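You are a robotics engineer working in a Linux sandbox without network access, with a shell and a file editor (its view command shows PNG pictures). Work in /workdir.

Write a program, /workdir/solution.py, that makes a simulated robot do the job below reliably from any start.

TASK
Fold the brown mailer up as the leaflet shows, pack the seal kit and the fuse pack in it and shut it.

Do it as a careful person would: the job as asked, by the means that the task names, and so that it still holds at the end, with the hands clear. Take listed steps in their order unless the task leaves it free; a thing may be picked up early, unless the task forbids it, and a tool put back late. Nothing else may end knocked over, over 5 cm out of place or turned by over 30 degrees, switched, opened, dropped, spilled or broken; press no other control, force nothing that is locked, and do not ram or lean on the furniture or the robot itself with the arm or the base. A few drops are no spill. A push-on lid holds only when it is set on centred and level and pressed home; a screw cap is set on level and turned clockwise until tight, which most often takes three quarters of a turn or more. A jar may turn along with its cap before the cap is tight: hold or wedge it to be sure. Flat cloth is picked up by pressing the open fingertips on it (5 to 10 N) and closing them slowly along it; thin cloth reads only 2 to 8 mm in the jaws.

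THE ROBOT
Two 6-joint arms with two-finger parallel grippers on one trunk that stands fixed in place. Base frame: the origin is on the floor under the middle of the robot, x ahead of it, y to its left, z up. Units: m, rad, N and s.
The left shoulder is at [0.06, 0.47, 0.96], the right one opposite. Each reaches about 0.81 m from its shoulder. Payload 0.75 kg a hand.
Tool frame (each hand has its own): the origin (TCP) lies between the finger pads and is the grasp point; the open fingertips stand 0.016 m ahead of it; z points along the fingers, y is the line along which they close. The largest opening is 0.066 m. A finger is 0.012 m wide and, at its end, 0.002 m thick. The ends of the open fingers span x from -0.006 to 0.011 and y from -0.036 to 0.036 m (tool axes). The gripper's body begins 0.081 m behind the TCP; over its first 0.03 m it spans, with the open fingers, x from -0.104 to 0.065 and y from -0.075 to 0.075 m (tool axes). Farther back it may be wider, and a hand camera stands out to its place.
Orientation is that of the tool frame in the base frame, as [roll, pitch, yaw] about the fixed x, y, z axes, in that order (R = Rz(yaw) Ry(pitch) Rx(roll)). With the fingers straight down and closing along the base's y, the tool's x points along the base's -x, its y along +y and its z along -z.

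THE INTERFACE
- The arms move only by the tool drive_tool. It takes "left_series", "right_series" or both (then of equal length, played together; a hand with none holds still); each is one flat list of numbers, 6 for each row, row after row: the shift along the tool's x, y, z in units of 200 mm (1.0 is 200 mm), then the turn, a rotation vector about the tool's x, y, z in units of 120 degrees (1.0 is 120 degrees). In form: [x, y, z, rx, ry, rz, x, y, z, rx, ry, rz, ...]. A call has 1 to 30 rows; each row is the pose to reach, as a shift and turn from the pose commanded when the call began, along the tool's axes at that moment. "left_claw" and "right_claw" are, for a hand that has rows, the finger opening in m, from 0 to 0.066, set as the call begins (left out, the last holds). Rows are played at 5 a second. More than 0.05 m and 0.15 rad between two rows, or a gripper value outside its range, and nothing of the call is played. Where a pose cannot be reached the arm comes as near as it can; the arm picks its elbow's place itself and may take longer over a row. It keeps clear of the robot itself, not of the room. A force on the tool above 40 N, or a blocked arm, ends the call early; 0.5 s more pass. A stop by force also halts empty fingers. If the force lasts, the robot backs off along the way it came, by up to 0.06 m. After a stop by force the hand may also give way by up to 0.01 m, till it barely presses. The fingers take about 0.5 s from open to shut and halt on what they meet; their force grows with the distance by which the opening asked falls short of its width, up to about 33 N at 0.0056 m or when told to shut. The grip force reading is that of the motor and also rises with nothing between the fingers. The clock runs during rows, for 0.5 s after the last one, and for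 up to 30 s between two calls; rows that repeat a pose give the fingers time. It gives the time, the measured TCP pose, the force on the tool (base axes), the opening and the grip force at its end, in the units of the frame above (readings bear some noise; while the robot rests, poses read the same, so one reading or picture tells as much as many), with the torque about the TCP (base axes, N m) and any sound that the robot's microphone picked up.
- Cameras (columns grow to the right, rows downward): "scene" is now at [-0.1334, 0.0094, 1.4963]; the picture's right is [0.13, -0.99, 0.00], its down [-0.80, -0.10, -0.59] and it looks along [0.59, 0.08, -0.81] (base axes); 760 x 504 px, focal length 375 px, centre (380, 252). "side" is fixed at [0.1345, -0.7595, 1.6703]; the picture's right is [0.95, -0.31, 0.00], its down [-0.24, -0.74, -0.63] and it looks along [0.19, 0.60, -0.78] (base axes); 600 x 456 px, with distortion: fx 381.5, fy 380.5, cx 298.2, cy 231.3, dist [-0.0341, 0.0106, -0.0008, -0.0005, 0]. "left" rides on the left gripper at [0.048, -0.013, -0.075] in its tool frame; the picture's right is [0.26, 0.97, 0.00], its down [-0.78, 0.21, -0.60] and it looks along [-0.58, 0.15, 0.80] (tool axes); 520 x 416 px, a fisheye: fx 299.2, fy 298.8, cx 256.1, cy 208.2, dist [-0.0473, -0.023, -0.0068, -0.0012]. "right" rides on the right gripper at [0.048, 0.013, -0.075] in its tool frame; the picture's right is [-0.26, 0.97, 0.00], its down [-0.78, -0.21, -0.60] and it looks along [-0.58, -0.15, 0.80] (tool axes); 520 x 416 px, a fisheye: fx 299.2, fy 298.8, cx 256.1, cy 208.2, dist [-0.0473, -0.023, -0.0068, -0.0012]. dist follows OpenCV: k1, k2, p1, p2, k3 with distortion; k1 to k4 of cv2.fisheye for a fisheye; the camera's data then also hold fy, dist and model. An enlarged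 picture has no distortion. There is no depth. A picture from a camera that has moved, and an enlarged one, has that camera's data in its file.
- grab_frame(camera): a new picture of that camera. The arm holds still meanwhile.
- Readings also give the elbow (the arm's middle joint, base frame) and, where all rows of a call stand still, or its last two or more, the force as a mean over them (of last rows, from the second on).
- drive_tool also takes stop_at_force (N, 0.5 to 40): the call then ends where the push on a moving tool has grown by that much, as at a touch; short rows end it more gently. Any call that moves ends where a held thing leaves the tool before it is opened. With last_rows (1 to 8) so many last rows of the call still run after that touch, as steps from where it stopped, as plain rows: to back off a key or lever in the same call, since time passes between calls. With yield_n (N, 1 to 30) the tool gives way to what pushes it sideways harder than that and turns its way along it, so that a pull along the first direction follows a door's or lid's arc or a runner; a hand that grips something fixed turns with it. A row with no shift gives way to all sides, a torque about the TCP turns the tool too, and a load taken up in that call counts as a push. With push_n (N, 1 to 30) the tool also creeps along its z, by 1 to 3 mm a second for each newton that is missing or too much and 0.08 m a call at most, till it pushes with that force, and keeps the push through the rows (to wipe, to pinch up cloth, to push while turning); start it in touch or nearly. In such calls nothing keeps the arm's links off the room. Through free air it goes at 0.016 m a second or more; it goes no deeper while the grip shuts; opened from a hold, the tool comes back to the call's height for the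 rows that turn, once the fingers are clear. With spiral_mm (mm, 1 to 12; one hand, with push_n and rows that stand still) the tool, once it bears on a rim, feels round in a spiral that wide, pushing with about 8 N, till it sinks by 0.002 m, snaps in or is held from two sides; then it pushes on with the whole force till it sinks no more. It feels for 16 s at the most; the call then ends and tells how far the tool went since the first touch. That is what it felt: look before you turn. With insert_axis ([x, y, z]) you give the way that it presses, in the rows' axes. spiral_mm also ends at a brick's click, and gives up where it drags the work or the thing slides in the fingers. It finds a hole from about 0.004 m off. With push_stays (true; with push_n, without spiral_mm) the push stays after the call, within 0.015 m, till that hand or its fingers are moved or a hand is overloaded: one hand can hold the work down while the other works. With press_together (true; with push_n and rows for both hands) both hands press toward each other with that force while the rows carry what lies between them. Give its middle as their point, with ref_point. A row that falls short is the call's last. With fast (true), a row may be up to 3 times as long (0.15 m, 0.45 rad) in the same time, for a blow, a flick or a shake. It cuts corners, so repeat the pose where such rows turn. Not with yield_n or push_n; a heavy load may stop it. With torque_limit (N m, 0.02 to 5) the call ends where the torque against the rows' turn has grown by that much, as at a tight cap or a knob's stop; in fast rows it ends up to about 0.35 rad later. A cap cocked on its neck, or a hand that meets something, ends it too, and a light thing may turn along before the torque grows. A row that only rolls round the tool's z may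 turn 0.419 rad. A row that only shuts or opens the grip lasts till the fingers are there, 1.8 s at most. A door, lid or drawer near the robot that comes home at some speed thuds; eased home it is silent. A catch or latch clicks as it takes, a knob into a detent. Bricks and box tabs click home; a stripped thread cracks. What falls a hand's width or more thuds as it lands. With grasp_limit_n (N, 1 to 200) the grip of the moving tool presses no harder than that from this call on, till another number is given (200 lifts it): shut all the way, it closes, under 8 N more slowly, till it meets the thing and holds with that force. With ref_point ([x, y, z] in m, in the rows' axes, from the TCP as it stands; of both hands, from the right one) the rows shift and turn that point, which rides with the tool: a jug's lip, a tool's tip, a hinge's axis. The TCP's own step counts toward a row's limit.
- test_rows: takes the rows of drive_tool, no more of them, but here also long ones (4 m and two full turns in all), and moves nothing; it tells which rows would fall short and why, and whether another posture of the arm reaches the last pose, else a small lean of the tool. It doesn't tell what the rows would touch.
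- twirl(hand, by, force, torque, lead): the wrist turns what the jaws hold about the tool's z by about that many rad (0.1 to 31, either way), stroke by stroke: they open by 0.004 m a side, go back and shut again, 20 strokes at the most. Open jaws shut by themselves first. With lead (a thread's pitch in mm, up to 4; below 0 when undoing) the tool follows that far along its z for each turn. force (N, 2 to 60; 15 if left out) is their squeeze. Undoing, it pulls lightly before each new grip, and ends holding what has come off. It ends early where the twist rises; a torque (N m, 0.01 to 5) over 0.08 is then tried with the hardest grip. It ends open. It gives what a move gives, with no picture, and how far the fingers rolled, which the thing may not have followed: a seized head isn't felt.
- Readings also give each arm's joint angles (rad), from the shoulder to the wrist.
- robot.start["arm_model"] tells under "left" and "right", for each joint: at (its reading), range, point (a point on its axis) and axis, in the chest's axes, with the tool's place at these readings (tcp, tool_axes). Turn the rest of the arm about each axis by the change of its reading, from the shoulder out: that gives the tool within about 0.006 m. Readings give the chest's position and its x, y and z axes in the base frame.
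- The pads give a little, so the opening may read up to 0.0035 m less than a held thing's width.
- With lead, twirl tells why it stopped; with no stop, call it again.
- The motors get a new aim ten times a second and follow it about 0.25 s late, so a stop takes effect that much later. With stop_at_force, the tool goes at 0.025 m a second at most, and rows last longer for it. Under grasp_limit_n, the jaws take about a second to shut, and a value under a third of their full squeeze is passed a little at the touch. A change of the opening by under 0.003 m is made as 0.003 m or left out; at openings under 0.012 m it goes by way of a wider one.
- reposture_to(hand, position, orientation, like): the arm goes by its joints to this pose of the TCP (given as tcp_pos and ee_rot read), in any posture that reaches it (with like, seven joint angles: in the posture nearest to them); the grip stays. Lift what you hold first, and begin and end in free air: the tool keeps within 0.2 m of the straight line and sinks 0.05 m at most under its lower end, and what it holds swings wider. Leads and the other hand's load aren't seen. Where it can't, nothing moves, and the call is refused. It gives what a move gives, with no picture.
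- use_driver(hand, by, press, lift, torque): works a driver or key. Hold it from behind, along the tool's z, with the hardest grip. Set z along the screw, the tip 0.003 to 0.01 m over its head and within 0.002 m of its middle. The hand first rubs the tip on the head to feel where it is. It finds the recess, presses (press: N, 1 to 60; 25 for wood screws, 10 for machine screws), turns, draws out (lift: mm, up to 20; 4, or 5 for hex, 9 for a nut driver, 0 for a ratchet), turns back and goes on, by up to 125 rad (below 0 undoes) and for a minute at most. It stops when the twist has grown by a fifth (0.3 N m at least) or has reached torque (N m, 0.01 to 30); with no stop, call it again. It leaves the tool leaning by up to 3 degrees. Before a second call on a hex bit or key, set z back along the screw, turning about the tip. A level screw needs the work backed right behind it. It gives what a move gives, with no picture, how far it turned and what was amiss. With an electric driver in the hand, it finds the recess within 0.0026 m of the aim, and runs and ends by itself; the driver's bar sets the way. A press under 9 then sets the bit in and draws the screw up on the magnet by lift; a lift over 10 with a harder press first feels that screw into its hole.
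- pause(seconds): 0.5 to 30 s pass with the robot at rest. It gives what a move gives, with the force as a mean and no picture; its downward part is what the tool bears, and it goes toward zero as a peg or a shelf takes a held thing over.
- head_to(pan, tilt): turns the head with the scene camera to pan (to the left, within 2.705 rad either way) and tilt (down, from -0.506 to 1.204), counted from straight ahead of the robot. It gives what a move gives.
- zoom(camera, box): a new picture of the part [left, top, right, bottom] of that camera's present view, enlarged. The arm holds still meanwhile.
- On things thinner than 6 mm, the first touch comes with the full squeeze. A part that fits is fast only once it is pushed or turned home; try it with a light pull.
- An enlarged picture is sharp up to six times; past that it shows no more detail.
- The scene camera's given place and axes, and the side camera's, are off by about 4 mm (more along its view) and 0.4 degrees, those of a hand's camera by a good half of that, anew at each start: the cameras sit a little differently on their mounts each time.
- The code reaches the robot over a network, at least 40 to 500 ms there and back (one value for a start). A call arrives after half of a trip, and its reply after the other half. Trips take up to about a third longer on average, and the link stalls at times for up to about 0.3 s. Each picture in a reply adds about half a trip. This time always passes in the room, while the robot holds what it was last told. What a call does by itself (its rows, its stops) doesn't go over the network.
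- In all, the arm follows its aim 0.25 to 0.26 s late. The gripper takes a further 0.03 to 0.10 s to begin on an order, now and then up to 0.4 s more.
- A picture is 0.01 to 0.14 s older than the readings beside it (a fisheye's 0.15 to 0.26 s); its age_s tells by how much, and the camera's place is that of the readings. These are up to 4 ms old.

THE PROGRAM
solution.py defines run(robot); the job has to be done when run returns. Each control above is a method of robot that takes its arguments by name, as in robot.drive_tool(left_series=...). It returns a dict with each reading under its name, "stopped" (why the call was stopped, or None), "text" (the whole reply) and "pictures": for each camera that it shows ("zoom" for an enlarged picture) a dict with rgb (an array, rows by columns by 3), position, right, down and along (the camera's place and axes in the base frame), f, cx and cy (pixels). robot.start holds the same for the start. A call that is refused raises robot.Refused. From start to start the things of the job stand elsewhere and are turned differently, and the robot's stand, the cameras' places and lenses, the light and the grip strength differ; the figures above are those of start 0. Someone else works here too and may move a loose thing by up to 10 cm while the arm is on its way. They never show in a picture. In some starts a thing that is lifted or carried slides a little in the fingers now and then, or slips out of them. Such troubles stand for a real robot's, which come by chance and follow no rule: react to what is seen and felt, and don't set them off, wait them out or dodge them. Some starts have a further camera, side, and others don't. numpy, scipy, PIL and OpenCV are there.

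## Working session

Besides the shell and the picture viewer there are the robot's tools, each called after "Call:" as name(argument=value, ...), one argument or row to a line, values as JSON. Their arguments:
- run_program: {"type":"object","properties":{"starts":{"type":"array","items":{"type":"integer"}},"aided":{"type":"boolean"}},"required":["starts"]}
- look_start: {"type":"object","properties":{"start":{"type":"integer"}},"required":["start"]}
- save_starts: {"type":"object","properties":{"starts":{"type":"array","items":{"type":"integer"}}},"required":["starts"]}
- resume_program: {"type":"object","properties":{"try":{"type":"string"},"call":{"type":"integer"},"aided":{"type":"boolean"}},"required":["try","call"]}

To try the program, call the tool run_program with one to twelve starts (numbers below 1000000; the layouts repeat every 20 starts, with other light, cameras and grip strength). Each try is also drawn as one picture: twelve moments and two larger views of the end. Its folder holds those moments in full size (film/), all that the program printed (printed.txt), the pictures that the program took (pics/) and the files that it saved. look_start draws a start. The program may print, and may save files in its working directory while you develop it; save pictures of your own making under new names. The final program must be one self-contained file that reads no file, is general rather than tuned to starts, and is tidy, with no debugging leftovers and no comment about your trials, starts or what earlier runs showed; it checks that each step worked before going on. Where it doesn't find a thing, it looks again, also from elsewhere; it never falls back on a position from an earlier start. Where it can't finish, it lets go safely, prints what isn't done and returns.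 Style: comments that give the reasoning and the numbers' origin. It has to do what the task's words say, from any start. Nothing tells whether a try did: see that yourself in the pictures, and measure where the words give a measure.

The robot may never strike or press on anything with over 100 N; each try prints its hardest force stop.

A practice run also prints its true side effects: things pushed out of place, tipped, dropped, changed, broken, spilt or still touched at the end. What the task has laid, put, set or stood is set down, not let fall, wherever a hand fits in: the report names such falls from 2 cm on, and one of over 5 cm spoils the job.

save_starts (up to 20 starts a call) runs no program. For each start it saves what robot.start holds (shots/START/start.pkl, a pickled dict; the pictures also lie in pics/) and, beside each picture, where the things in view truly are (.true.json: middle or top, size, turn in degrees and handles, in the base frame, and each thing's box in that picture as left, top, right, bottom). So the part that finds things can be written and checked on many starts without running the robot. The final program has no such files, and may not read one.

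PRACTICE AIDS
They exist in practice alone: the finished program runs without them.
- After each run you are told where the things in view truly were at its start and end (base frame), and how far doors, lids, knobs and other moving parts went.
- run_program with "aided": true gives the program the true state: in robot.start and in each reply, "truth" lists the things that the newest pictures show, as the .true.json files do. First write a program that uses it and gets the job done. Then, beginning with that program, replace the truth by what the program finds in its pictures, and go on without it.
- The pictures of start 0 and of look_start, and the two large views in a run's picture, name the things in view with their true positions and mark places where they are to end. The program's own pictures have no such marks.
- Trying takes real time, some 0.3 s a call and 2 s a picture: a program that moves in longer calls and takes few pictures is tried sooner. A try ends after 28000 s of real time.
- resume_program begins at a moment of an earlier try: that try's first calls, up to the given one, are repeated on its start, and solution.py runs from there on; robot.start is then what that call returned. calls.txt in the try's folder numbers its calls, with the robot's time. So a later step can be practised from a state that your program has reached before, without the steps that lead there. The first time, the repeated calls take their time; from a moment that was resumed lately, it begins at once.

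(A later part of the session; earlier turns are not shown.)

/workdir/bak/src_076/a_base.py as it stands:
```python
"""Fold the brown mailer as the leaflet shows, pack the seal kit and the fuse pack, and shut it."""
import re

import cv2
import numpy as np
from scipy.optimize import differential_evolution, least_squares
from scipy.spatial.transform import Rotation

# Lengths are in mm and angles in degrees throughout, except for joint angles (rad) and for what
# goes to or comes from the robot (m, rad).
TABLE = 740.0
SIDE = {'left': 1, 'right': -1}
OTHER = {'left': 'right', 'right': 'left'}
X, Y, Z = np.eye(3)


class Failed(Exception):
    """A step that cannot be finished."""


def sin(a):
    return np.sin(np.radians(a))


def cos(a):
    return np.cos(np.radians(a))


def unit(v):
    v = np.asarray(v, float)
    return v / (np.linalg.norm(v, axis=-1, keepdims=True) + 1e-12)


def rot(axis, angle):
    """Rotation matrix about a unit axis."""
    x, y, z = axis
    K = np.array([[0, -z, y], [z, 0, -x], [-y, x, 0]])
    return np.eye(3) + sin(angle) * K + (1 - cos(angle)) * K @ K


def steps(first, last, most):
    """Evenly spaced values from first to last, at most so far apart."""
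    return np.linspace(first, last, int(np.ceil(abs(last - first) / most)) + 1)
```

```bash
cd /workdir && ls && wc -l src/*.py over.py real.py && cat src/a_base.py src/b_arm.py
```

```text
att.py
bak
dev.py
dry.py
e1.py
e2.py
ed.py
err.py
fit0.py
ident.py
kin.py
last.sh
lg.sh
lib0.py
lib1.py
loc.py
mont.py
over.py
pics
real.py
runs
setst.py
shots
sim.py
solution.py
src
start0
tmp
   47 src/a_base.py
  217 src/b_arm.py
  106 src/c_mailer.py
  121 src/d_view.py
  207 src/e_sight.py
  479 src/f_job.py
   61 over.py
   23 real.py
 1261 total
"""Fold the brown mailer as the leaflet shows, pack the seal kit and the fuse pack, and shut it."""
import re
from functools import cached_property

import cv2
import numpy as np
from scipy.optimize import differential_evolution, least_squares
from scipy.spatial import cKDTree
from scipy.spatial.transform import Rotation

# Lengths are in mm and angles in degrees throughout, except for joint angles (rad) and for what
# goes to or comes from the robot (m, rad).
TABLE = 740.0
SIDE = {'left': 1, 'right': -1}
OTHER = {'left': 'right', 'right': 'left'}
X, Y, Z = np.eye(3)


class Failed(Exception):
    """A step that cannot be finished."""


def sin(a):
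    return np.sin(np.radians(a))


def cos(a):
    return np.cos(np.radians(a))


def unit(v):
    v = np.asarray(v, float)
    return v / (np.linalg.norm(v, axis=-1, keepdims=True) + 1e-12)


def rot(axis, angle):
    """Rotation matrix about a unit axis."""
    x, y, z = axis
    K = np.array([[0, -z, y], [z, 0, -x], [-y, x, 0]])
    return np.eye(3) + sin(angle) * K + (1 - cos(angle)) * K @ K


def steps(first, last, most):
    """Evenly spaced values from first to last, at most so far apart."""
    return np.linspace(first, last, int(np.ceil(abs(last - first) / most)) + 1)


# ---------------------------------------------------------------------------------------------
# The arms
# ---------------------------------------------------------------------------------------------
# Link lengths as in robot.start["arm_model"]. Poses are those of the point between the
# fingertips, which stands TIP ahead of the TCP, since all folding is done with the very tips.
UPPER_X, UPPER_Z, FOREARM, HAND, TIP = 59.55, 300.0, 300.0, 216.0, 16.0
Q_MIN = np.array([-3.05, -1.81, 0.27, -3.05, -1.83, -3.05])
Q_MAX = np.array([3.05, 1.21, 3.05, 3.05, 2.18, 3.05])
SHORTFALL = np.array([0, 0, 0, 0, 0, 0.3])  # a little less roll leaves the fingertips in place
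OPEN = 66.0
ROWS_PER_S = 5
DOWN = np.diag([-1.0, 1.0, -1.0])
# The joints, identified from command minus reading: the lag from dry friction (rad), the sag
# (rad for each mm of the hand's lever about the joint) and the stiffness (N mm/rad).
FRICTION = np.array([2.7, 14.0, 6.0, 2.5, 3.0, 2.5]) * 1e-3
SAG = np.array([0, 41, 27, 65, 35, 0]) * 1e-6
STIFFNESS = np.array([65, 250, 250, 40, 55, 20]) * 1e3


def shoulder(hand):
    return np.array([60.0, 470.0 * SIDE[hand], 960.0])


def chain(hand, q):
    """Fingertip position, tool axes, and each joint's axis and a point on it."""
    a = np.degrees(q)
    waist = rot(Z, a[0])
    elbow = shoulder(hand) + waist @ rot(Y, a[1]) @ [UPPER_X, 0, UPPER_Z]
    fore = waist @ rot(Y, a[1] + a[2]) @ rot(Z, a[3])
    wrist = elbow + FOREARM * fore[:, 2]
    R = fore @ rot(Y, a[4]) @ rot(Z, a[5])
    axes = np.array([Z, waist[:, 1], waist[:, 1], fore[:, 2], fore[:, 1], R[:, 2]])
    points = np.array([shoulder(hand), shoulder(hand), elbow, wrist, wrist, wrist])
    return wrist + HAND * R[:, 2], R, axes, points


def solve(hand, p, R, near=None):
    """Joint angles for a pose, elbow up; with near, the wrist posture closest to those angles."""
    d = p - HAND * R[:, 2] - shoulder(hand)
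    upper, bent, reach = np.hypot(UPPER_X, UPPER_Z), np.arctan2(UPPER_X, UPPER_Z), np.linalg.norm(d)
    rise = np.arccos(np.clip((upper**2 + reach**2 - FOREARM**2) / (2 * upper * reach), -1, 1))
    bend = np.arccos(np.clip((reach**2 - upper**2 - FOREARM**2) / (2 * upper * FOREARM), -1, 1))
    arm = [np.arctan2(d[1], d[0]), np.arctan2(np.hypot(d[0], d[1]), d[2]) - rise - bent, bend + bent]
    M = (rot(Z, np.degrees(arm[0])) @ rot(Y, np.degrees(arm[1] + arm[2]))).T @ R
    both = [np.array(arm + [np.arctan2(s * M[1, 2], s * M[0, 2]), s * np.arccos(np.clip(M[2, 2], -1, 1)),
                            np.arctan2(s * M[2, 1], -s * M[2, 0])]) for s in (1, -1)]
    if near is None:
        return both[0]
    return near + min(((q - near + np.pi) % (2 * np.pi) - np.pi for q in both), key=lambda d: abs(d).sum())


def step_between(hand, first, last):
    """The TCP's shift and turn from one set of joint angles to another, in the first one's tool axes."""
    (p0, R0), (p, R) = chain(hand, first)[:2], chain(hand, last)[:2]
    return (p - p0 - TIP * (R[:, 2] - R0[:, 2])) @ R0, Rotation.from_matrix(R0.T @ R).as_rotvec(degrees=True)


class Arm:
    """One arm's state. Its joints truly stand a constant offset from their readings, and its
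    base a constant shift from where it is said to be."""

    def __init__(self, hand, reply):
        self.hand = hand
        self.offset, self.shift = np.zeros(6), np.zeros(3)
        self.sense = np.zeros(6)
        self.read(reply)
        self.adopt(self.reading)

    def read(self, reply):
        s = -SIDE[self.hand]
        rough = np.array(reply[self.hand + '_joint angles'])[[0, 1, 3, 4, 5, 6]] * [s, 1, 1, s, 1, s]
        R = Rotation.from_euler('xyz', reply[self.hand + '_ee_rot']).as_matrix()
        self.reading = solve(self.hand, 1000 * np.array(reply[self.hand + '_tcp_pos']) + TIP * R[:, 2], R, rough)
        self.width = 1000 * reply[self.hand + '_gripper_width']

    def adopt(self, command):
        """Take over a command that the robot has set by itself."""
        self.command, self.goal, self.force = command, self.reading, np.zeros(3)

    def forward(self, q):
        p, R = chain(self.hand, q + self.offset)[:2]
        return p + self.shift, R

    def inverse(self, p, R, near=None):
        return solve(self.hand, p - self.shift, R, near) - self.offset

    def pose(self):
        return self.forward(self.reading)

    def aim(self):
        return self.forward(self.goal)

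    def holding(self, q, force=np.zeros(3)):
        """The command that holds the soft joints at q and has the fingertips push with a force."""
        tip, R, axes, points = chain(self.hand, q)
        lever = np.cross(axes, points[3] + 100 * R[:, 2] - points)[:, 2]
        return q + SAG * lever + np.cross(axes, tip - points) @ force / STIFFNESS

    def lead(self, q, force):
        """That command, and so much more as to overcome the friction on the way there."""
        self.sense = np.clip(self.sense + (q - self.goal) / 0.001, -1, 1)
        self.goal, self.force = q, force
        return self.holding(q, force) + FRICTION * self.sense


class Arms:
    """Moves the fingertips through true poses, making up for offsets, friction and sag."""

    def __init__(self, robot):
        self.robot = robot
        self.arm = {hand: Arm(hand, robot.start) for hand in SIDE}
        self.clicks = 0

    def __getitem__(self, hand):
        return self.arm[hand]

    def note(self, reply):
        for arm in self.arm.values():
            arm.read(reply)
        self.clicks += str(reply.get('heard')).count('click')
        return reply

    def wait(self, seconds):
        self.note(self.robot.pause(seconds=seconds))

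    def reposture(self, hand, p, R):
        """Go to a pose by the robot's own path; this also makes its command known exactly."""
        q, s = solve(hand, p, R), -SIDE[hand]
        self.note(self.robot.reposture_to(
            hand=hand, position=((p - TIP * R[:, 2]) / 1000).tolist(),
            orientation=Rotation.from_matrix(R).as_euler('xyz').tolist(),
            like=np.insert(q * [s, 1, 1, s, 1, s], 2, 0).tolist()))
        self.arm[hand].adopt(q)

    def plan(self, paths, speed, swing):
        """Rows of (joint angles, force) for each hand, through its waypoints (p, R[, force])."""
        rows = {hand: [(self.arm[hand].goal, self.arm[hand].force)] for hand in paths}
        count = max(map(len, paths.values()))
        for i in range(count):
            legs, n = {}, 1
            for hand, path in paths.items():
                p, R, force = (*path[min(i, len(path) - 1)], np.zeros(3))[:3]
                q0, force0 = rows[hand][-1]
                p0, R0 = self.arm[hand].forward(q0)
                turn, dq = Rotation.from_matrix(R0.T @ R).as_rotvec(), self.arm[hand].inverse(p, R) - q0
                legs[hand] = p0, p - p0, R0, turn, q0, dq, force0, force - force0
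                n = max(n, np.linalg.norm(p - p0) * ROWS_PER_S / speed, np.linalg.norm(force - force0) / 6,
                        abs(dq).max() / 0.25 if i in swing else np.linalg.norm(turn) / 0.12)
            n = int(np.ceil(n - 1e-3))
            times = [(k + 1) / n for k in range(n)]
            if i == count - 1 and speed > 45:
                times[-1:] = [1 - 0.25 / n, 1]  # ease in, or the soft joints overshoot
            for hand, (p0, dp, R0, turn, q0, dq, force0, dforce) in legs.items():
                for t in times:
                    R = R0 @ Rotation.from_rotvec(turn * t).as_matrix()
                    q = q0 + dq * t if i in swing else self.arm[hand].inverse(p0 + dp * t, R, rows[hand][-1][0])
                    within = np.clip(q, Q_MIN, Q_MAX)
                    if (abs(q - within) > SHORTFALL).any():
                        raise Failed('a pose is out of the %s arm\'s reach' % hand + str((i, q.round(2))))
                    rows[hand].append((within, force0 + dforce * t))
        return {hand: r[1:] for hand, r in rows.items()}

    def move(self, paths, speed=120, swing=(), claws=None, dwell=0, laden=False, **options):
        """Follow the waypoints in straight lines; the legs listed in swing go by the joints."""
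        rows = self.plan(paths, speed, swing)
        idle = {hand: arm.command for hand, arm in self.arm.items()}
        wanted = [dict(idle, **{hand: self.arm[hand].lead(*step) for hand, step in zip(rows, row)})
                  for row in zip(*(r + r[-1:] * dwell for r in rows.values()))]
        options.update({hand + '_claw': width / 1000 for hand, width in (claws or {}).items()}, fast=bool(swing))
        hands = list(rows)
        while wanted:
            wanted = self.shorten(wanted, bool(swing))
            reply = self.play(wanted[:30], hands, options)
            if any('out of reach' in key for key in reply):
                raise Failed('an arm fell short of its pose')
            done = 30
            if reply['stopped']:
                # Any stop makes both arms hold where they are. Card that slides out from
                # between open jaws counts as a lost hold, which is no reason to give up.
                harmless = 'left the tool' in reply['stopped'] and not laden
                for arm in self.arm.values():
                    arm.command = arm.holding(arm.reading)
                    if not harmless:
                        arm.adopt(arm.command)
                if not harmless:
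                    raise Failed(reply['stopped'])
                row = re.search(r'row (\d+)', reply['stopped'])
                done, hands = max(1, int(row[1]) - 1) if row else 29, list(SIDE)
                wanted.append(wanted[-1])
            wanted = wanted[done:]

    def shorten(self, wanted, fast):
        """Split up commands: a row may go 50 mm and 8.6 degrees, a fast one farther."""
        commands = [{hand: arm.command for hand, arm in self.arm.items()}]
        for new in wanted:
            last = commands[-1]
            size = np.max([np.linalg.norm(step_between(hand, last[hand], new[hand]), axis=1) for hand in SIDE], axis=0)
            parts = steps(0, 1, 1 / max(1, *size / ((80, 18) if fast else (48, 8))))[1:]
            commands += [{hand: last[hand] + t * (new[hand] - last[hand]) for hand in SIDE} for t in parts]
        return commands[1:]

    def play(self, commands, hands, options):
        series = {}
        for hand in hands:
            rows = [step_between(hand, self.arm[hand].command, command[hand]) for command in commands]
            series[hand + '_series'] = (np.array(rows) / [[200], [120]]).ravel().tolist()
            self.arm[hand].command = commands[-1][hand]
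        return self.note(self.robot.drive_tool(**series, **options))

    def stay(self, hand):
        return (*self.arm[hand].aim(), self.arm[hand].force)

    def grip(self, hands, width, **options):
        """Set the opening with the hands at rest; in motion, the robot may take it for a lost hold."""
        self.move({hand: [self.stay(hand)] for hand in hands}, claws={hand: width for hand in hands}, **options)
```

```bash
cd /workdir && cat src/c_mailer.py src/d_view.py
```

```text
# ---------------------------------------------------------------------------------------------
# The mailer
# ---------------------------------------------------------------------------------------------
# Its frame: u from the middle of the floor toward the lid, v to the left, w up from the table.
# The panels were measured on rectified pictures of the flat blank. Each has its parent, the way
# it points when flat, its crease's distance from the middle, and its outline, whose last side is
# the crease. A fold angle is 0 when flat and 90 in the finished box.
POSE = ('x', 'y', 'yaw')
THICK = 2.8
WALL, END, SIDE_WALL, HEIGHT, LID, WING = 59.0, 95.0, 98.2, 63.0, 114.5, 87.0
EAR_OUTLINE = [(62, 95), (62, 146), (66, 150), (104, 150), (117.5, 125), (120, 95)]
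WING_OUTLINE = [(123.5, 87), (125, 96), (130, 106), (138, 115), (148, 124), (160, 133), (173, 140.5),
                (211, 140.5), (229.5, 87)]
TUCK_HALF = [(236.5, 81.5), (270.5, 81.5), (279, 80), (286, 75), (291, 68), (292.5, 59.5)]


def blank_panels():
    def band(u0, u1, v):
        return [(u0, v), (u1, v), (u1, -v), (u0, -v)]

    panels = {'floor': (None, X, 0, band(-WALL, WALL, SIDE_WALL)),
              'front': ('floor', -X, WALL, band(-WALL, -122, END)),
              'back': ('floor', X, WALL, band(WALL, 122, END)),
              'lid': ('back', X, 122, band(122, 236.5, WING)),
              'tuck': ('lid', X, 236.5, TUCK_HALF + [(u, -v) for u, v in TUCK_HALF[::-1]])}
    for side, s in SIDE.items():
        for name, parent, outline in (
                ('front ear', 'front', [(-u, v) for u, v in EAR_OUTLINE]),
                ('back ear', 'back', EAR_OUTLINE),
                ('wing', 'lid', WING_OUTLINE),
                ('outer', 'floor', np.fliplr(band(SIDE_WALL, 161.3, 60.5))),
                ('top', side + ' outer', np.fliplr(band(161.3, 168.1, 56.5))),
                ('inner', side + ' top', [(56, 168.1), (53.5, 229), (-53.5, 229), (-56, 168.1)])):
            panels[side + ' ' + name] = (parent, s * Y, outline[0][1], np.array(outline) * [1, s])
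    return {name: (parent, way, crease, np.array(outline, float))
            for name, (parent, way, crease, outline) in panels.items()}


PANELS = blank_panels()


def spring(name, angle):
    """The moment (N mm) with which a fresh crease resists; about 45 % of a fold is elastic."""
    outline = PANELS[name][3]
    return np.linalg.norm(outline[0] - outline[-1]) * np.radians(0.45 * angle + 7)


def placements(state):
    """For each panel, the rotation and shift that take its flat (u, v, w) to the base frame."""
    placed = {'floor': (rot(Z, state['yaw']), np.array([state['x'], state['y'], TABLE]))}
    for name, (parent, way, crease, _) in PANELS.items():
        if parent:
            R, t = placed[parent]
            fold, pivot = rot((way[1], -way[0], 0), state[name]), way * crease + Z * THICK / 2
            placed[name] = R @ fold, t + R @ (pivot - fold @ pivot)
    return placed


def edge_points():
    """Points along the panels' edges. For each: its panel's number, whether it is on that panel's
    crease and, in the flat, itself, a neighbour along the edge and a neighbour outside it."""
    rows = []
    for number, (name, (parent, _, _, outline)) in enumerate(PANELS.items()):
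        for i in range(len(outline)) if parent else ():
            a, b = outline[i - 1], outline[i]
            along = unit(b - a)
            out = np.array([along[1], -along[0]])
            out *= np.sign(out @ (a - outline.mean(axis=0)))
            for t in steps(0, np.linalg.norm(b - a), 4)[1:-1]:
                p = a + t * along
                if not any(owner == name and abs(p @ way[:2] - crease) < 1 for owner, way, crease, _ in PANELS.values()):
                    rows.append((number, i == 0, [(*q, THICK) for q in (p, p + along, p + out)]))
    return map(np.array, zip(*rows))


def panel_map():
    """The number of the panel at each mm of the flat blank, with the floor's middle at [300, 300]."""
    numbers = np.full((600, 600), 255, np.uint8)
    for number, (*_, outline) in enumerate(PANELS.values()):
        cv2.fillPoly(numbers, [(outline[:, ::-1] + 300).round().astype(np.int32)], number)
    return numbers


EDGE_PANEL, ON_CREASE, EDGES = edge_points()
RIM, PANEL_MAP = EDGES[~ON_CREASE], panel_map()


def edges_from(eye, state):
    """The edge points of the faces that are turned to an eye, and which of them it can see."""
    R, t = map(np.array, zip(*placements(state).values()))
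    eyes = (eye - t)[:, None] @ R
    flat = EDGES - (eyes[EDGE_PANEL, :, 2:] < 0) * THICK * Z
    points = flat @ R[EDGE_PANEL].transpose(0, 2, 1) + t[EDGE_PANEL, None]
    rays = (points[:, 0] - eye) @ R
    share = (THICK / 2 - eyes[..., 2]) / rays[..., 2]
    u, v = np.clip(eyes[..., :2] + rays[..., :2] * share[..., None] + 300.5, 0, 599).astype(int).transpose(2, 0, 1)
    covered = ((PANEL_MAP[u, v] == np.arange(len(R))[:, None]) & (share < 0.997)).any(axis=0)
    unfolded = np.array([abs(state.get(name, 0)) < 15 for name in PANELS])
    return points, ~covered & ~(ON_CREASE & unfolded[EDGE_PANEL])


def on_table(points, pose):
    """Points of a thing that lies at (x, y, yaw), in the base frame."""
    return points @ rot(Z, pose[2]).T + [pose[0], pose[1], TABLE]


# ---------------------------------------------------------------------------------------------
# Pictures
# ---------------------------------------------------------------------------------------------
def corners(low, high):
    return np.array([(x, y, z) for x in (low[0], high[0]) for y in (low[1], high[1]) for z in (low[2], high[2])], float)


def twisted(frame, twist):
    """A frame (origin, axes), shifted and turned in its own axes by six numbers."""
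    return frame[0] + frame[1] @ twist[:3], frame[1] @ cv2.Rodrigues(np.radians(twist[3:]))[0]


def twist_between(first, last):
    return np.r_[(last[0] - first[0]) @ first[1], Rotation.from_matrix(first[1].T @ last[1]).as_rotvec(degrees=True)]


def search(score, middle, reach, rounds=25):
    """The best numbers within reach of the middle, by a global search."""
    bounds = np.c_[np.subtract(middle, reach), np.add(middle, reach)]
    return differential_evolution(lambda x: -score(x), bounds, maxiter=rounds, popsize=12, recombination=0.9,
                                  tol=0, polish=False, seed=0, x0=middle).x


class View:
    """A picture with its camera. Behind the given convex bodies and outside, its values are NaN."""

    def __init__(self, picture, bodies=(), twist=np.zeros(6)):
        axes = np.array([picture[key] for key in ('right', 'down', 'along')]).T
        self.frame = twisted((1000 * np.array(picture['position']), Rotation.from_matrix(axes).as_matrix()), twist)
        self.focal = np.array([picture['f'], picture.get('fy', picture['f'])])
        self.centre = np.array([picture['cx'], picture['cy']]) - 0.5
        self.fisheye = picture['dist'] if picture.get('model') == 'fisheye' else None
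        rgb = cv2.GaussianBlur(np.asarray(picture['rgb'], np.float32), (0, 0), 0.8)
        for body in bodies:
            cv2.fillConvexPoly(rgb, self.hull(body), [np.nan] * 3)
        self.rgb = rgb
        red, green, blue = cv2.split(rgb)
        self.grey = (red + green + blue) / 3
        self.warmth = (red - blue) / (red + blue + 10)

    def project(self, points, frame=None):
        origin, axes = frame or self.frame
        d = (points - origin) @ axes
        if self.fisheye is None:
            return d[..., :2] / d[..., 2:] * self.focal + self.centre
        r = np.hypot(d[..., :1], d[..., 1:2]) + 1e-9
        angle = np.minimum(np.arctan2(r, d[..., 2:]), 1.25)
        return d[..., :2] / r * angle * np.polyval([*self.fisheye[::-1], 1], angle**2) * self.focal + self.centre

    def hull(self, body):
        return cv2.convexHull(self.project(body).round().astype(np.int32))

    def at_height(self, pixels, z):
        """Where the rays through pixels of a plain picture meet a level plane."""
        origin, axes = self.frame
        rays = (pixels - self.centre) / self.focal @ axes[:, :2].T + axes[:, 2]
        return origin + rays * (z - origin[2]) / rays[..., 2:]

    @staticmethod
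    def sample(image, pixels):
        return cv2.remap(image, pixels.astype(np.float32), None, cv2.INTER_LINEAR, borderValue=np.nan)

    def contrast(self, pixels):
        """How many of these pairs of pixels have the first on card and the second on the table.

        Card is warmer and brighter; where it is overexposed, it is only brighter.
        """
        warmer = self.sample(self.warmth, pixels) @ [1, -1] / 0.12
        brighter = np.log(self.sample(self.grey, pixels) + 10) @ [1, -1] / 0.25
        return np.nansum(np.clip([warmer, brighter], -1, 1)) / 2

    @cached_property
    def distances(self):
        """For eight directions, each pixel's distance from the nearest edge that runs about that way."""
        dx, dy = (np.nan_to_num(125 * cv2.Sobel(np.log(self.rgb + 20), -1, *order)) for order in ((1, 0), (0, 1)))
        strongest = np.hypot(dx, dy).argmax(axis=2)[..., None]
        dx, dy = (np.take_along_axis(d, strongest, 2)[..., 0] for d in (dx, dy))
        edges = cv2.Canny(np.int16(dx), np.int16(dy), 25, 50, L2gradient=True) > 0
        askew = [abs(np.sin(np.arctan2(-dx, dy) - k * np.pi / 8)) > 0.4 for k in range(8)]
        maps = [cv2.distanceTransform(np.uint8(wrong | ~edges), cv2.DIST_L2, 3) + 0 * self.grey for wrong in askew]
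        return np.pad(maps, ((0, 0), (1, 1), (1, 1)), constant_values=np.nan)

    def misses(self, points):
        """For edge points in sight: how far each lies from an edge in the picture, and how long it shows."""
        at, along = np.moveaxis(self.project(points[:, :2]), 1, 0)
        column, row = np.clip(at + 1.5, 0, np.subtract(self.distances.shape[:0:-1], 1)).astype(int).T
        way = np.round(np.arctan2(*(along - at).T[::-1]) * 8 / np.pi).astype(int) % 8
        distance, length = self.distances[way, row, column], np.linalg.norm(along - at, axis=1)
        # Edges that coincide in the picture share their length, or the fit would seek that out.
        first, second = cKDTree(at).query_pairs(4, output_type='ndarray').T
        overlap = 1 - np.linalg.norm(at[first] - at[second], axis=1) / 4
        crowd = length + np.bincount(np.r_[first, second], np.r_[overlap * length[second], overlap * length[first]], len(at))
        return distance[distance >= 0], (length / np.maximum(crowd, 1))[distance >= 0]

    def fit_edges(self, rim, start, spread, reaches, either=False):
        """Adjust some numbers till the rim that they give lies on the picture's edges.

        Those are bright to dark, or either way. Each round looks so many pixels to each side.
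        Gives the numbers, their covariance and which points found an edge.
        """
        x, prior = np.array(start, float), np.diag(1 / np.square(spread, dtype=float))
        for reach in reaches:
            at, along, out = np.moveaxis(rim(x), 1, 0)
            normal = unit((along - at) @ [[0, 1], [-1, 0]])
            normal *= np.sign((normal * (out - at)).sum(axis=1, keepdims=True))
            shifts = np.arange(-reach - 1, reach + 1.1, 0.25)
            profile = self.sample(self.grey, at[:, None] + normal[:, None] * shifts[:, None])
            drop = np.nan_to_num(profile[:, :-6] + profile[:, 1:-5] - profile[:, 5:-1] - profile[:, 6:]) / 2
            if either:
                drop = abs(drop) * 1.5 / (1 + (shifts[3:-3] / reach)**2)
            seen, found = drop.max(axis=1) > 10, shifts[3:-3][drop.argmax(axis=1)]
            slope = np.stack([((rim(x + 0.01 * e)[:, 0] - at) * normal).sum(axis=1) / 0.01 for e in np.eye(len(x))], 1)
            step = 0 * x
            for scale in np.geomspace(reach, max(0.7, reach / 5), 6):
                weight = seen / (1 + ((found - slope @ step) / scale)**2)**2
                information = slope.T * weight @ slope + prior
                step = np.linalg.solve(information, slope.T @ (weight * found) - prior @ (x - start))
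            x += step
        return x, np.linalg.inv(information), weight > 0.1
```

```bash
cd /workdir && cat src/e_sight.py
```

```text
# ---------------------------------------------------------------------------------------------
# Calibration
# ---------------------------------------------------------------------------------------------
DECK = corners((0, -600, 813), (184, 600, 836))
PAIRS = np.concatenate([RIM[k::9, :1] + (RIM[k::9, 2:] - RIM[k::9, :1]) * [[-d], [d]] for k, d in ((0, 5), (3, 13), (6, 28))])
# How far off each thing usually is: the joints' readings (rad), an arm's base, a hand's camera and the scene camera.
JOINT_SPREAD = np.array([15, 15, 15, 40, 40, 40]) * 1e-3
BASE_SPREAD = np.array([4, 4, 1])
MOUNT_SPREAD = np.array([2.5, 2.5, 3.5, 0.25, 0.25, 0.25])
SCENE_SPREAD = np.array([4, 4, 7, 0.4, 0.4, 0.4])


def arm_bodies(arm):
    """Convex bodies that cover an arm with a margin, beginning with the two fingers."""
    p, R, _, joints = chain(arm.hand, arm.reading + arm.offset)
    sections = ((4, 10, (-4, 7)), (-30, 21, (0, 19)), (-63, 32, (4, 31)), (-92, 26, (4, 31)))
    hand = [np.array([(x, s * (arm.width / 2 + y), z) for z, half, ys in sections for x in (-half, half) for y in ys])
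            for s in (-1, 1)]
    hand += [corners(*box) for box in (((-35, -80, -122), (35, 80, -86)), ((-35, -35, -216), (35, 35, -116)),
                                       ((-122, -27, -160), (0, 27, -100)), ((0, -30, -118), (72, 30, -80)))]
    links = [np.vstack([joints[i] + corners([-42] * 3, [42] * 3) for i in ends]) for ends in ((1, 2), (2, 3))]
    return [arm.shift + body for body in [p + part @ R.T for part in hand] + links]


class Sighting:
    """A picture of the flat blank, which tells where its camera truly was."""

    def __init__(self, view, hand=None, reading=None):
        self.view, self.hand, self.reading = view, hand, reading
        if hand:
            p, R = chain(hand, reading)[:2]
            self.mount = (view.frame[0] - p) @ R, R.T @ view.frame[1]

    def camera(self, twist, offset, shift):
        if not self.hand:
            return twisted(self.view.frame, twist)
        p, R = chain(self.hand, self.reading + offset)[:2]
        return twisted((p + shift + R @ self.mount[0], R @ self.mount[1]), twist)

    def measure(self, frame, pose, reaches):
        rim = on_table(RIM, pose)
        twist, covariance, found = self.view.fit_edges(
            lambda twist: self.view.project(rim, twisted(frame, twist)), np.zeros(6), [10] * 3 + [3] * 3, reaches)
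        origin, axes = twisted(frame, twist)
        self.seen = (origin - on_table(0 * Z, pose)) @ rot(Z, pose[2]), rot(Z, -pose[2]) @ axes
        # The links give a little, differently in each posture.
        slack = np.diag([0.4] * 3 + [0.15] * 3)**2 * bool(self.hand)
        self.weight, self.found = np.linalg.inv(np.linalg.cholesky(covariance + slack)), found.sum()

    def misfit(self, frame, pose):
        return self.weight @ twist_between((on_table(self.seen[0], pose), rot(Z, pose[2]) @ self.seen[1]), frame)


def adjust(sightings, pose):
    """The errors that explain the sightings best.

    Gives the blank's pose and, for each camera, its twist on its mount, the offsets of its arm's
    joints and the shift of its arm's base.
    """
    spread = np.concatenate([(30, 30, 5), SCENE_SPREAD] + [MOUNT_SPREAD, JOINT_SPREAD, BASE_SPREAD] * 2)
    usual = np.r_[pose, np.zeros(36)]
    x, pairs = usual.copy(), on_table(PAIRS, pose)

    def errors(x):
        return {None: (x[3:9], None, None), 'left': np.split(x[9:24], [6, 12]), 'right': np.split(x[24:], [6, 12])}

    def misfits(x):
        error = errors(x)
        return np.concatenate([s.misfit(s.camera(*error[s.hand]), x[:3]) for s in sightings] + [(x - usual) / spread])

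    for hand in SIDE:
        twist, offset, shift = errors(x)[hand]
        offset[:] = search(lambda trial: sum(s.view.contrast(s.view.project(pairs, s.camera(twist, trial, shift)))
                                             for s in sightings if s.hand == hand), offset, 3.2 * JOINT_SPREAD, 18)
    for reaches in ((14, 8, 4, 3), (5, 3, 3)):
        for s in sightings:
            s.measure(s.camera(*errors(x)[s.hand]), x[:3], reaches)
        x = least_squares(misfits, x, x_scale=spread, loss='cauchy', f_scale=reaches[0] / 2).x
    agreeing = [s.hand for s, misfit in zip(sightings, misfits(x)[:-len(x)].reshape(-1, 6))
                if s.found > 70 and abs(misfit).max() < 4]
    if min(agreeing.count(hand) for hand in SIDE) < 5:
        raise Failed('the cameras do not agree on where the blank lies')
    return x[:3], errors(x)


# ---------------------------------------------------------------------------------------------
# Seeing the things
# ---------------------------------------------------------------------------------------------
# The cartons' sizes, in the order of packing: the smaller one lies on the larger one.
CARTONS = {'seal kit': (125, 52, 19), 'fuse pack': (110, 48, 18)}


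def carton_body(size, pose, level=0):
    return on_table(corners((-size[0] / 2, -size[1] / 2, level), (size[0] / 2, size[1] / 2, level + size[2])), pose)


def coloured(view, name):
    """The seal kit's blue or the fuse pack's yellow: both have more green than any brown or grey."""
    green = np.log(view.rgb + 10) @ np.float32([-2, 3, -1])
    return (green > np.nanmedian(green) + 0.3) & ((view.warmth > 0) == (name == 'fuse pack'))


class MailerFit:
    """Moves and folds the model of the mailer till its edges lie on those of a picture."""

    def __init__(self, view, state):
        self.view, self.eye, self.state = view, view.frame[0], dict(state)

    def misses(self, state):
        points, visible = edges_from(self.eye, state)
        return self.view.misses(points[visible])

    def agreement(self):
        distance, length = self.misses(self.state)
        return length[distance < 2.5].sum() / (length.sum() + 10)

    def search(self, ranges, tolerance):
        def score(values):
            distance, length = self.misses({**self.state, **dict(zip(ranges, values))})
            return length @ (np.exp(-distance / tolerance) - 0.45)

        now = [self.state[key] for key in ranges]
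        low, high = np.array(list(ranges.values()), float).T
        best = search(score, (low + high) / 2, (high - low) / 2, 9 * len(ranges))
        if score(best) > score(now) + 3:
            self.state.update(zip(ranges, best))

    def refine(self, folds):
        keys, visible = [*POSE, *folds], edges_from(self.eye, self.state)[1]

        def rim(values):
            return self.view.project(edges_from(self.eye, {**self.state, **dict(zip(keys, values))})[0][visible])

        start = [self.state[key] for key in keys]
        self.state.update(zip(keys, self.view.fit_edges(rim, start, [5, 5, 2] + [3] * len(folds), (6, 3, 2), True)[0]))


class Sight:
    """Looks through the scene camera, with the head held still."""

    def __init__(self, robot, arms):
        self.robot, self.arms, self.twist = robot, arms, np.zeros(6)
        robot.head_to(pan=0.0, tilt=0.95)
        self.whole = View(robot.grab_frame(camera='scene')['pictures']['scene'])

    def zoom(self, points, hidden=()):
        pixels = np.clip(self.whole.project(points), 0, self.whole.grey.shape[::-1])
        reply = self.robot.zoom(camera='scene', box=[int(v) for v in (*pixels.min(axis=0), *pixels.max(axis=0))])
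        bodies = [body for hand in SIDE for body in arm_bodies(self.arms[hand])]
        return View(reply['pictures']['zoom'], [DECK, *bodies, *hidden], self.twist)

    def blank(self):
        """A view of the flat blank, and its (x, y, yaw)."""
        view = self.zoom(corners((220, -380, TABLE), (680, 420, TABLE)))
        rough = search(lambda pose: view.contrast(view.project(on_table(PAIRS, pose))), (330, 0, 0), (180, 280, 55), 50)
        pose, _, found = view.fit_edges(lambda pose: view.project(on_table(RIM, pose)), rough, (10, 10, 3), (8, 4, 3))
        if found.sum() < 150:
            raise Failed('the flat blank is not in sight')
        return view, pose

    def mailer(self, expected, loose, hidden=()):
        """The mailer's pose and fold angles. Each group of loose folds is searched within its ranges."""
        for reach in ((14, 14, 6), (130, 130, 40)):
            middle = np.array([expected['x'], expected['y'], TABLE])
            box = np.r_[corners((-150 - reach[0], -235 - reach[1], 0), (190, 235 + reach[1], 0)), [[150, 0, 245]]]
            fit = MailerFit(self.zoom(middle + box, hidden), expected)
            fit.search({key: (expected[key] - r, expected[key] + r) for key, r in zip(POSE, reach)}, 4 + reach[0] / 15)
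            for ranges in loose:
                fit.refine([key for group in loose for key in group])
                fit.search(ranges, 3)
            fit.refine([key for group in loose for key in group])
            self.debug = fit
            if fit.agreement() > 0.7:
                return fit.state
        raise Failed('the mailer cannot be made out')

    def from_hand(self, hand):
        self.arms.wait(0.5)
        view = View(self.robot.grab_frame(camera=hand)['pictures'][hand], arm_bodies(self.arms[hand])[:2])
        return Sighting(view, hand, self.arms[hand].reading)

    def carton(self, name, around, level=0, hidden=()):
        """A carton's (x, y, yaw) if it lies flat near a place, on a level so far above the table."""
        size = CARTONS[name]
        view = self.zoom(carton_body((260, 260, 0), (*around[:2], 0), level), hidden)
        colour, blue = coloured(view, name), view.rgb[..., 2]
        label = (blue > 1.7 * np.nanpercentile(blue, 40)) & (abs(view.warmth - 0.05) < 0.15)
        mask = cv2.morphologyEx(np.uint8(colour | label), cv2.MORPH_CLOSE, np.ones((15, 15)))
        votes = np.float32(np.where(np.isnan(blue), 0, mask + colour * 1.0 - 0.5))

        def inside(pose):
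            return cv2.fillConvexPoly(0 * mask, view.hull(carton_body(size, pose, level)), 1)

        pose = search(lambda pose: cv2.sumElems(cv2.copyTo(votes, inside(pose)))[0], (*around[:2], 0), (50, 50, 100), 35)
        shown = (inside(pose) > 0) & (blue >= 0)
        self.debug = view, mask, mask[shown].mean(), colour[shown].mean()
        return pose if mask[shown].sum() > 0.7 * shown.sum() and colour[shown].mean() > 0.25 else None

    def spot(self, name):
        """About where on the table a carton's colour shows most."""
        view = self.zoom(corners((220, -560, TABLE), (760, 560, TABLE)))
        _, _, stats, middles = cv2.connectedComponentsWithStats(np.uint8(coloured(view, name)))
        blobs = [(area, x, y) for area, (x, y, _) in zip(stats[1:, -1], view.at_height(middles[1:], TABLE + 15))
                 if area > 30 and 150 < x < 800 and abs(y) < 600]
        return max(blobs)[1:] if blobs else None
```

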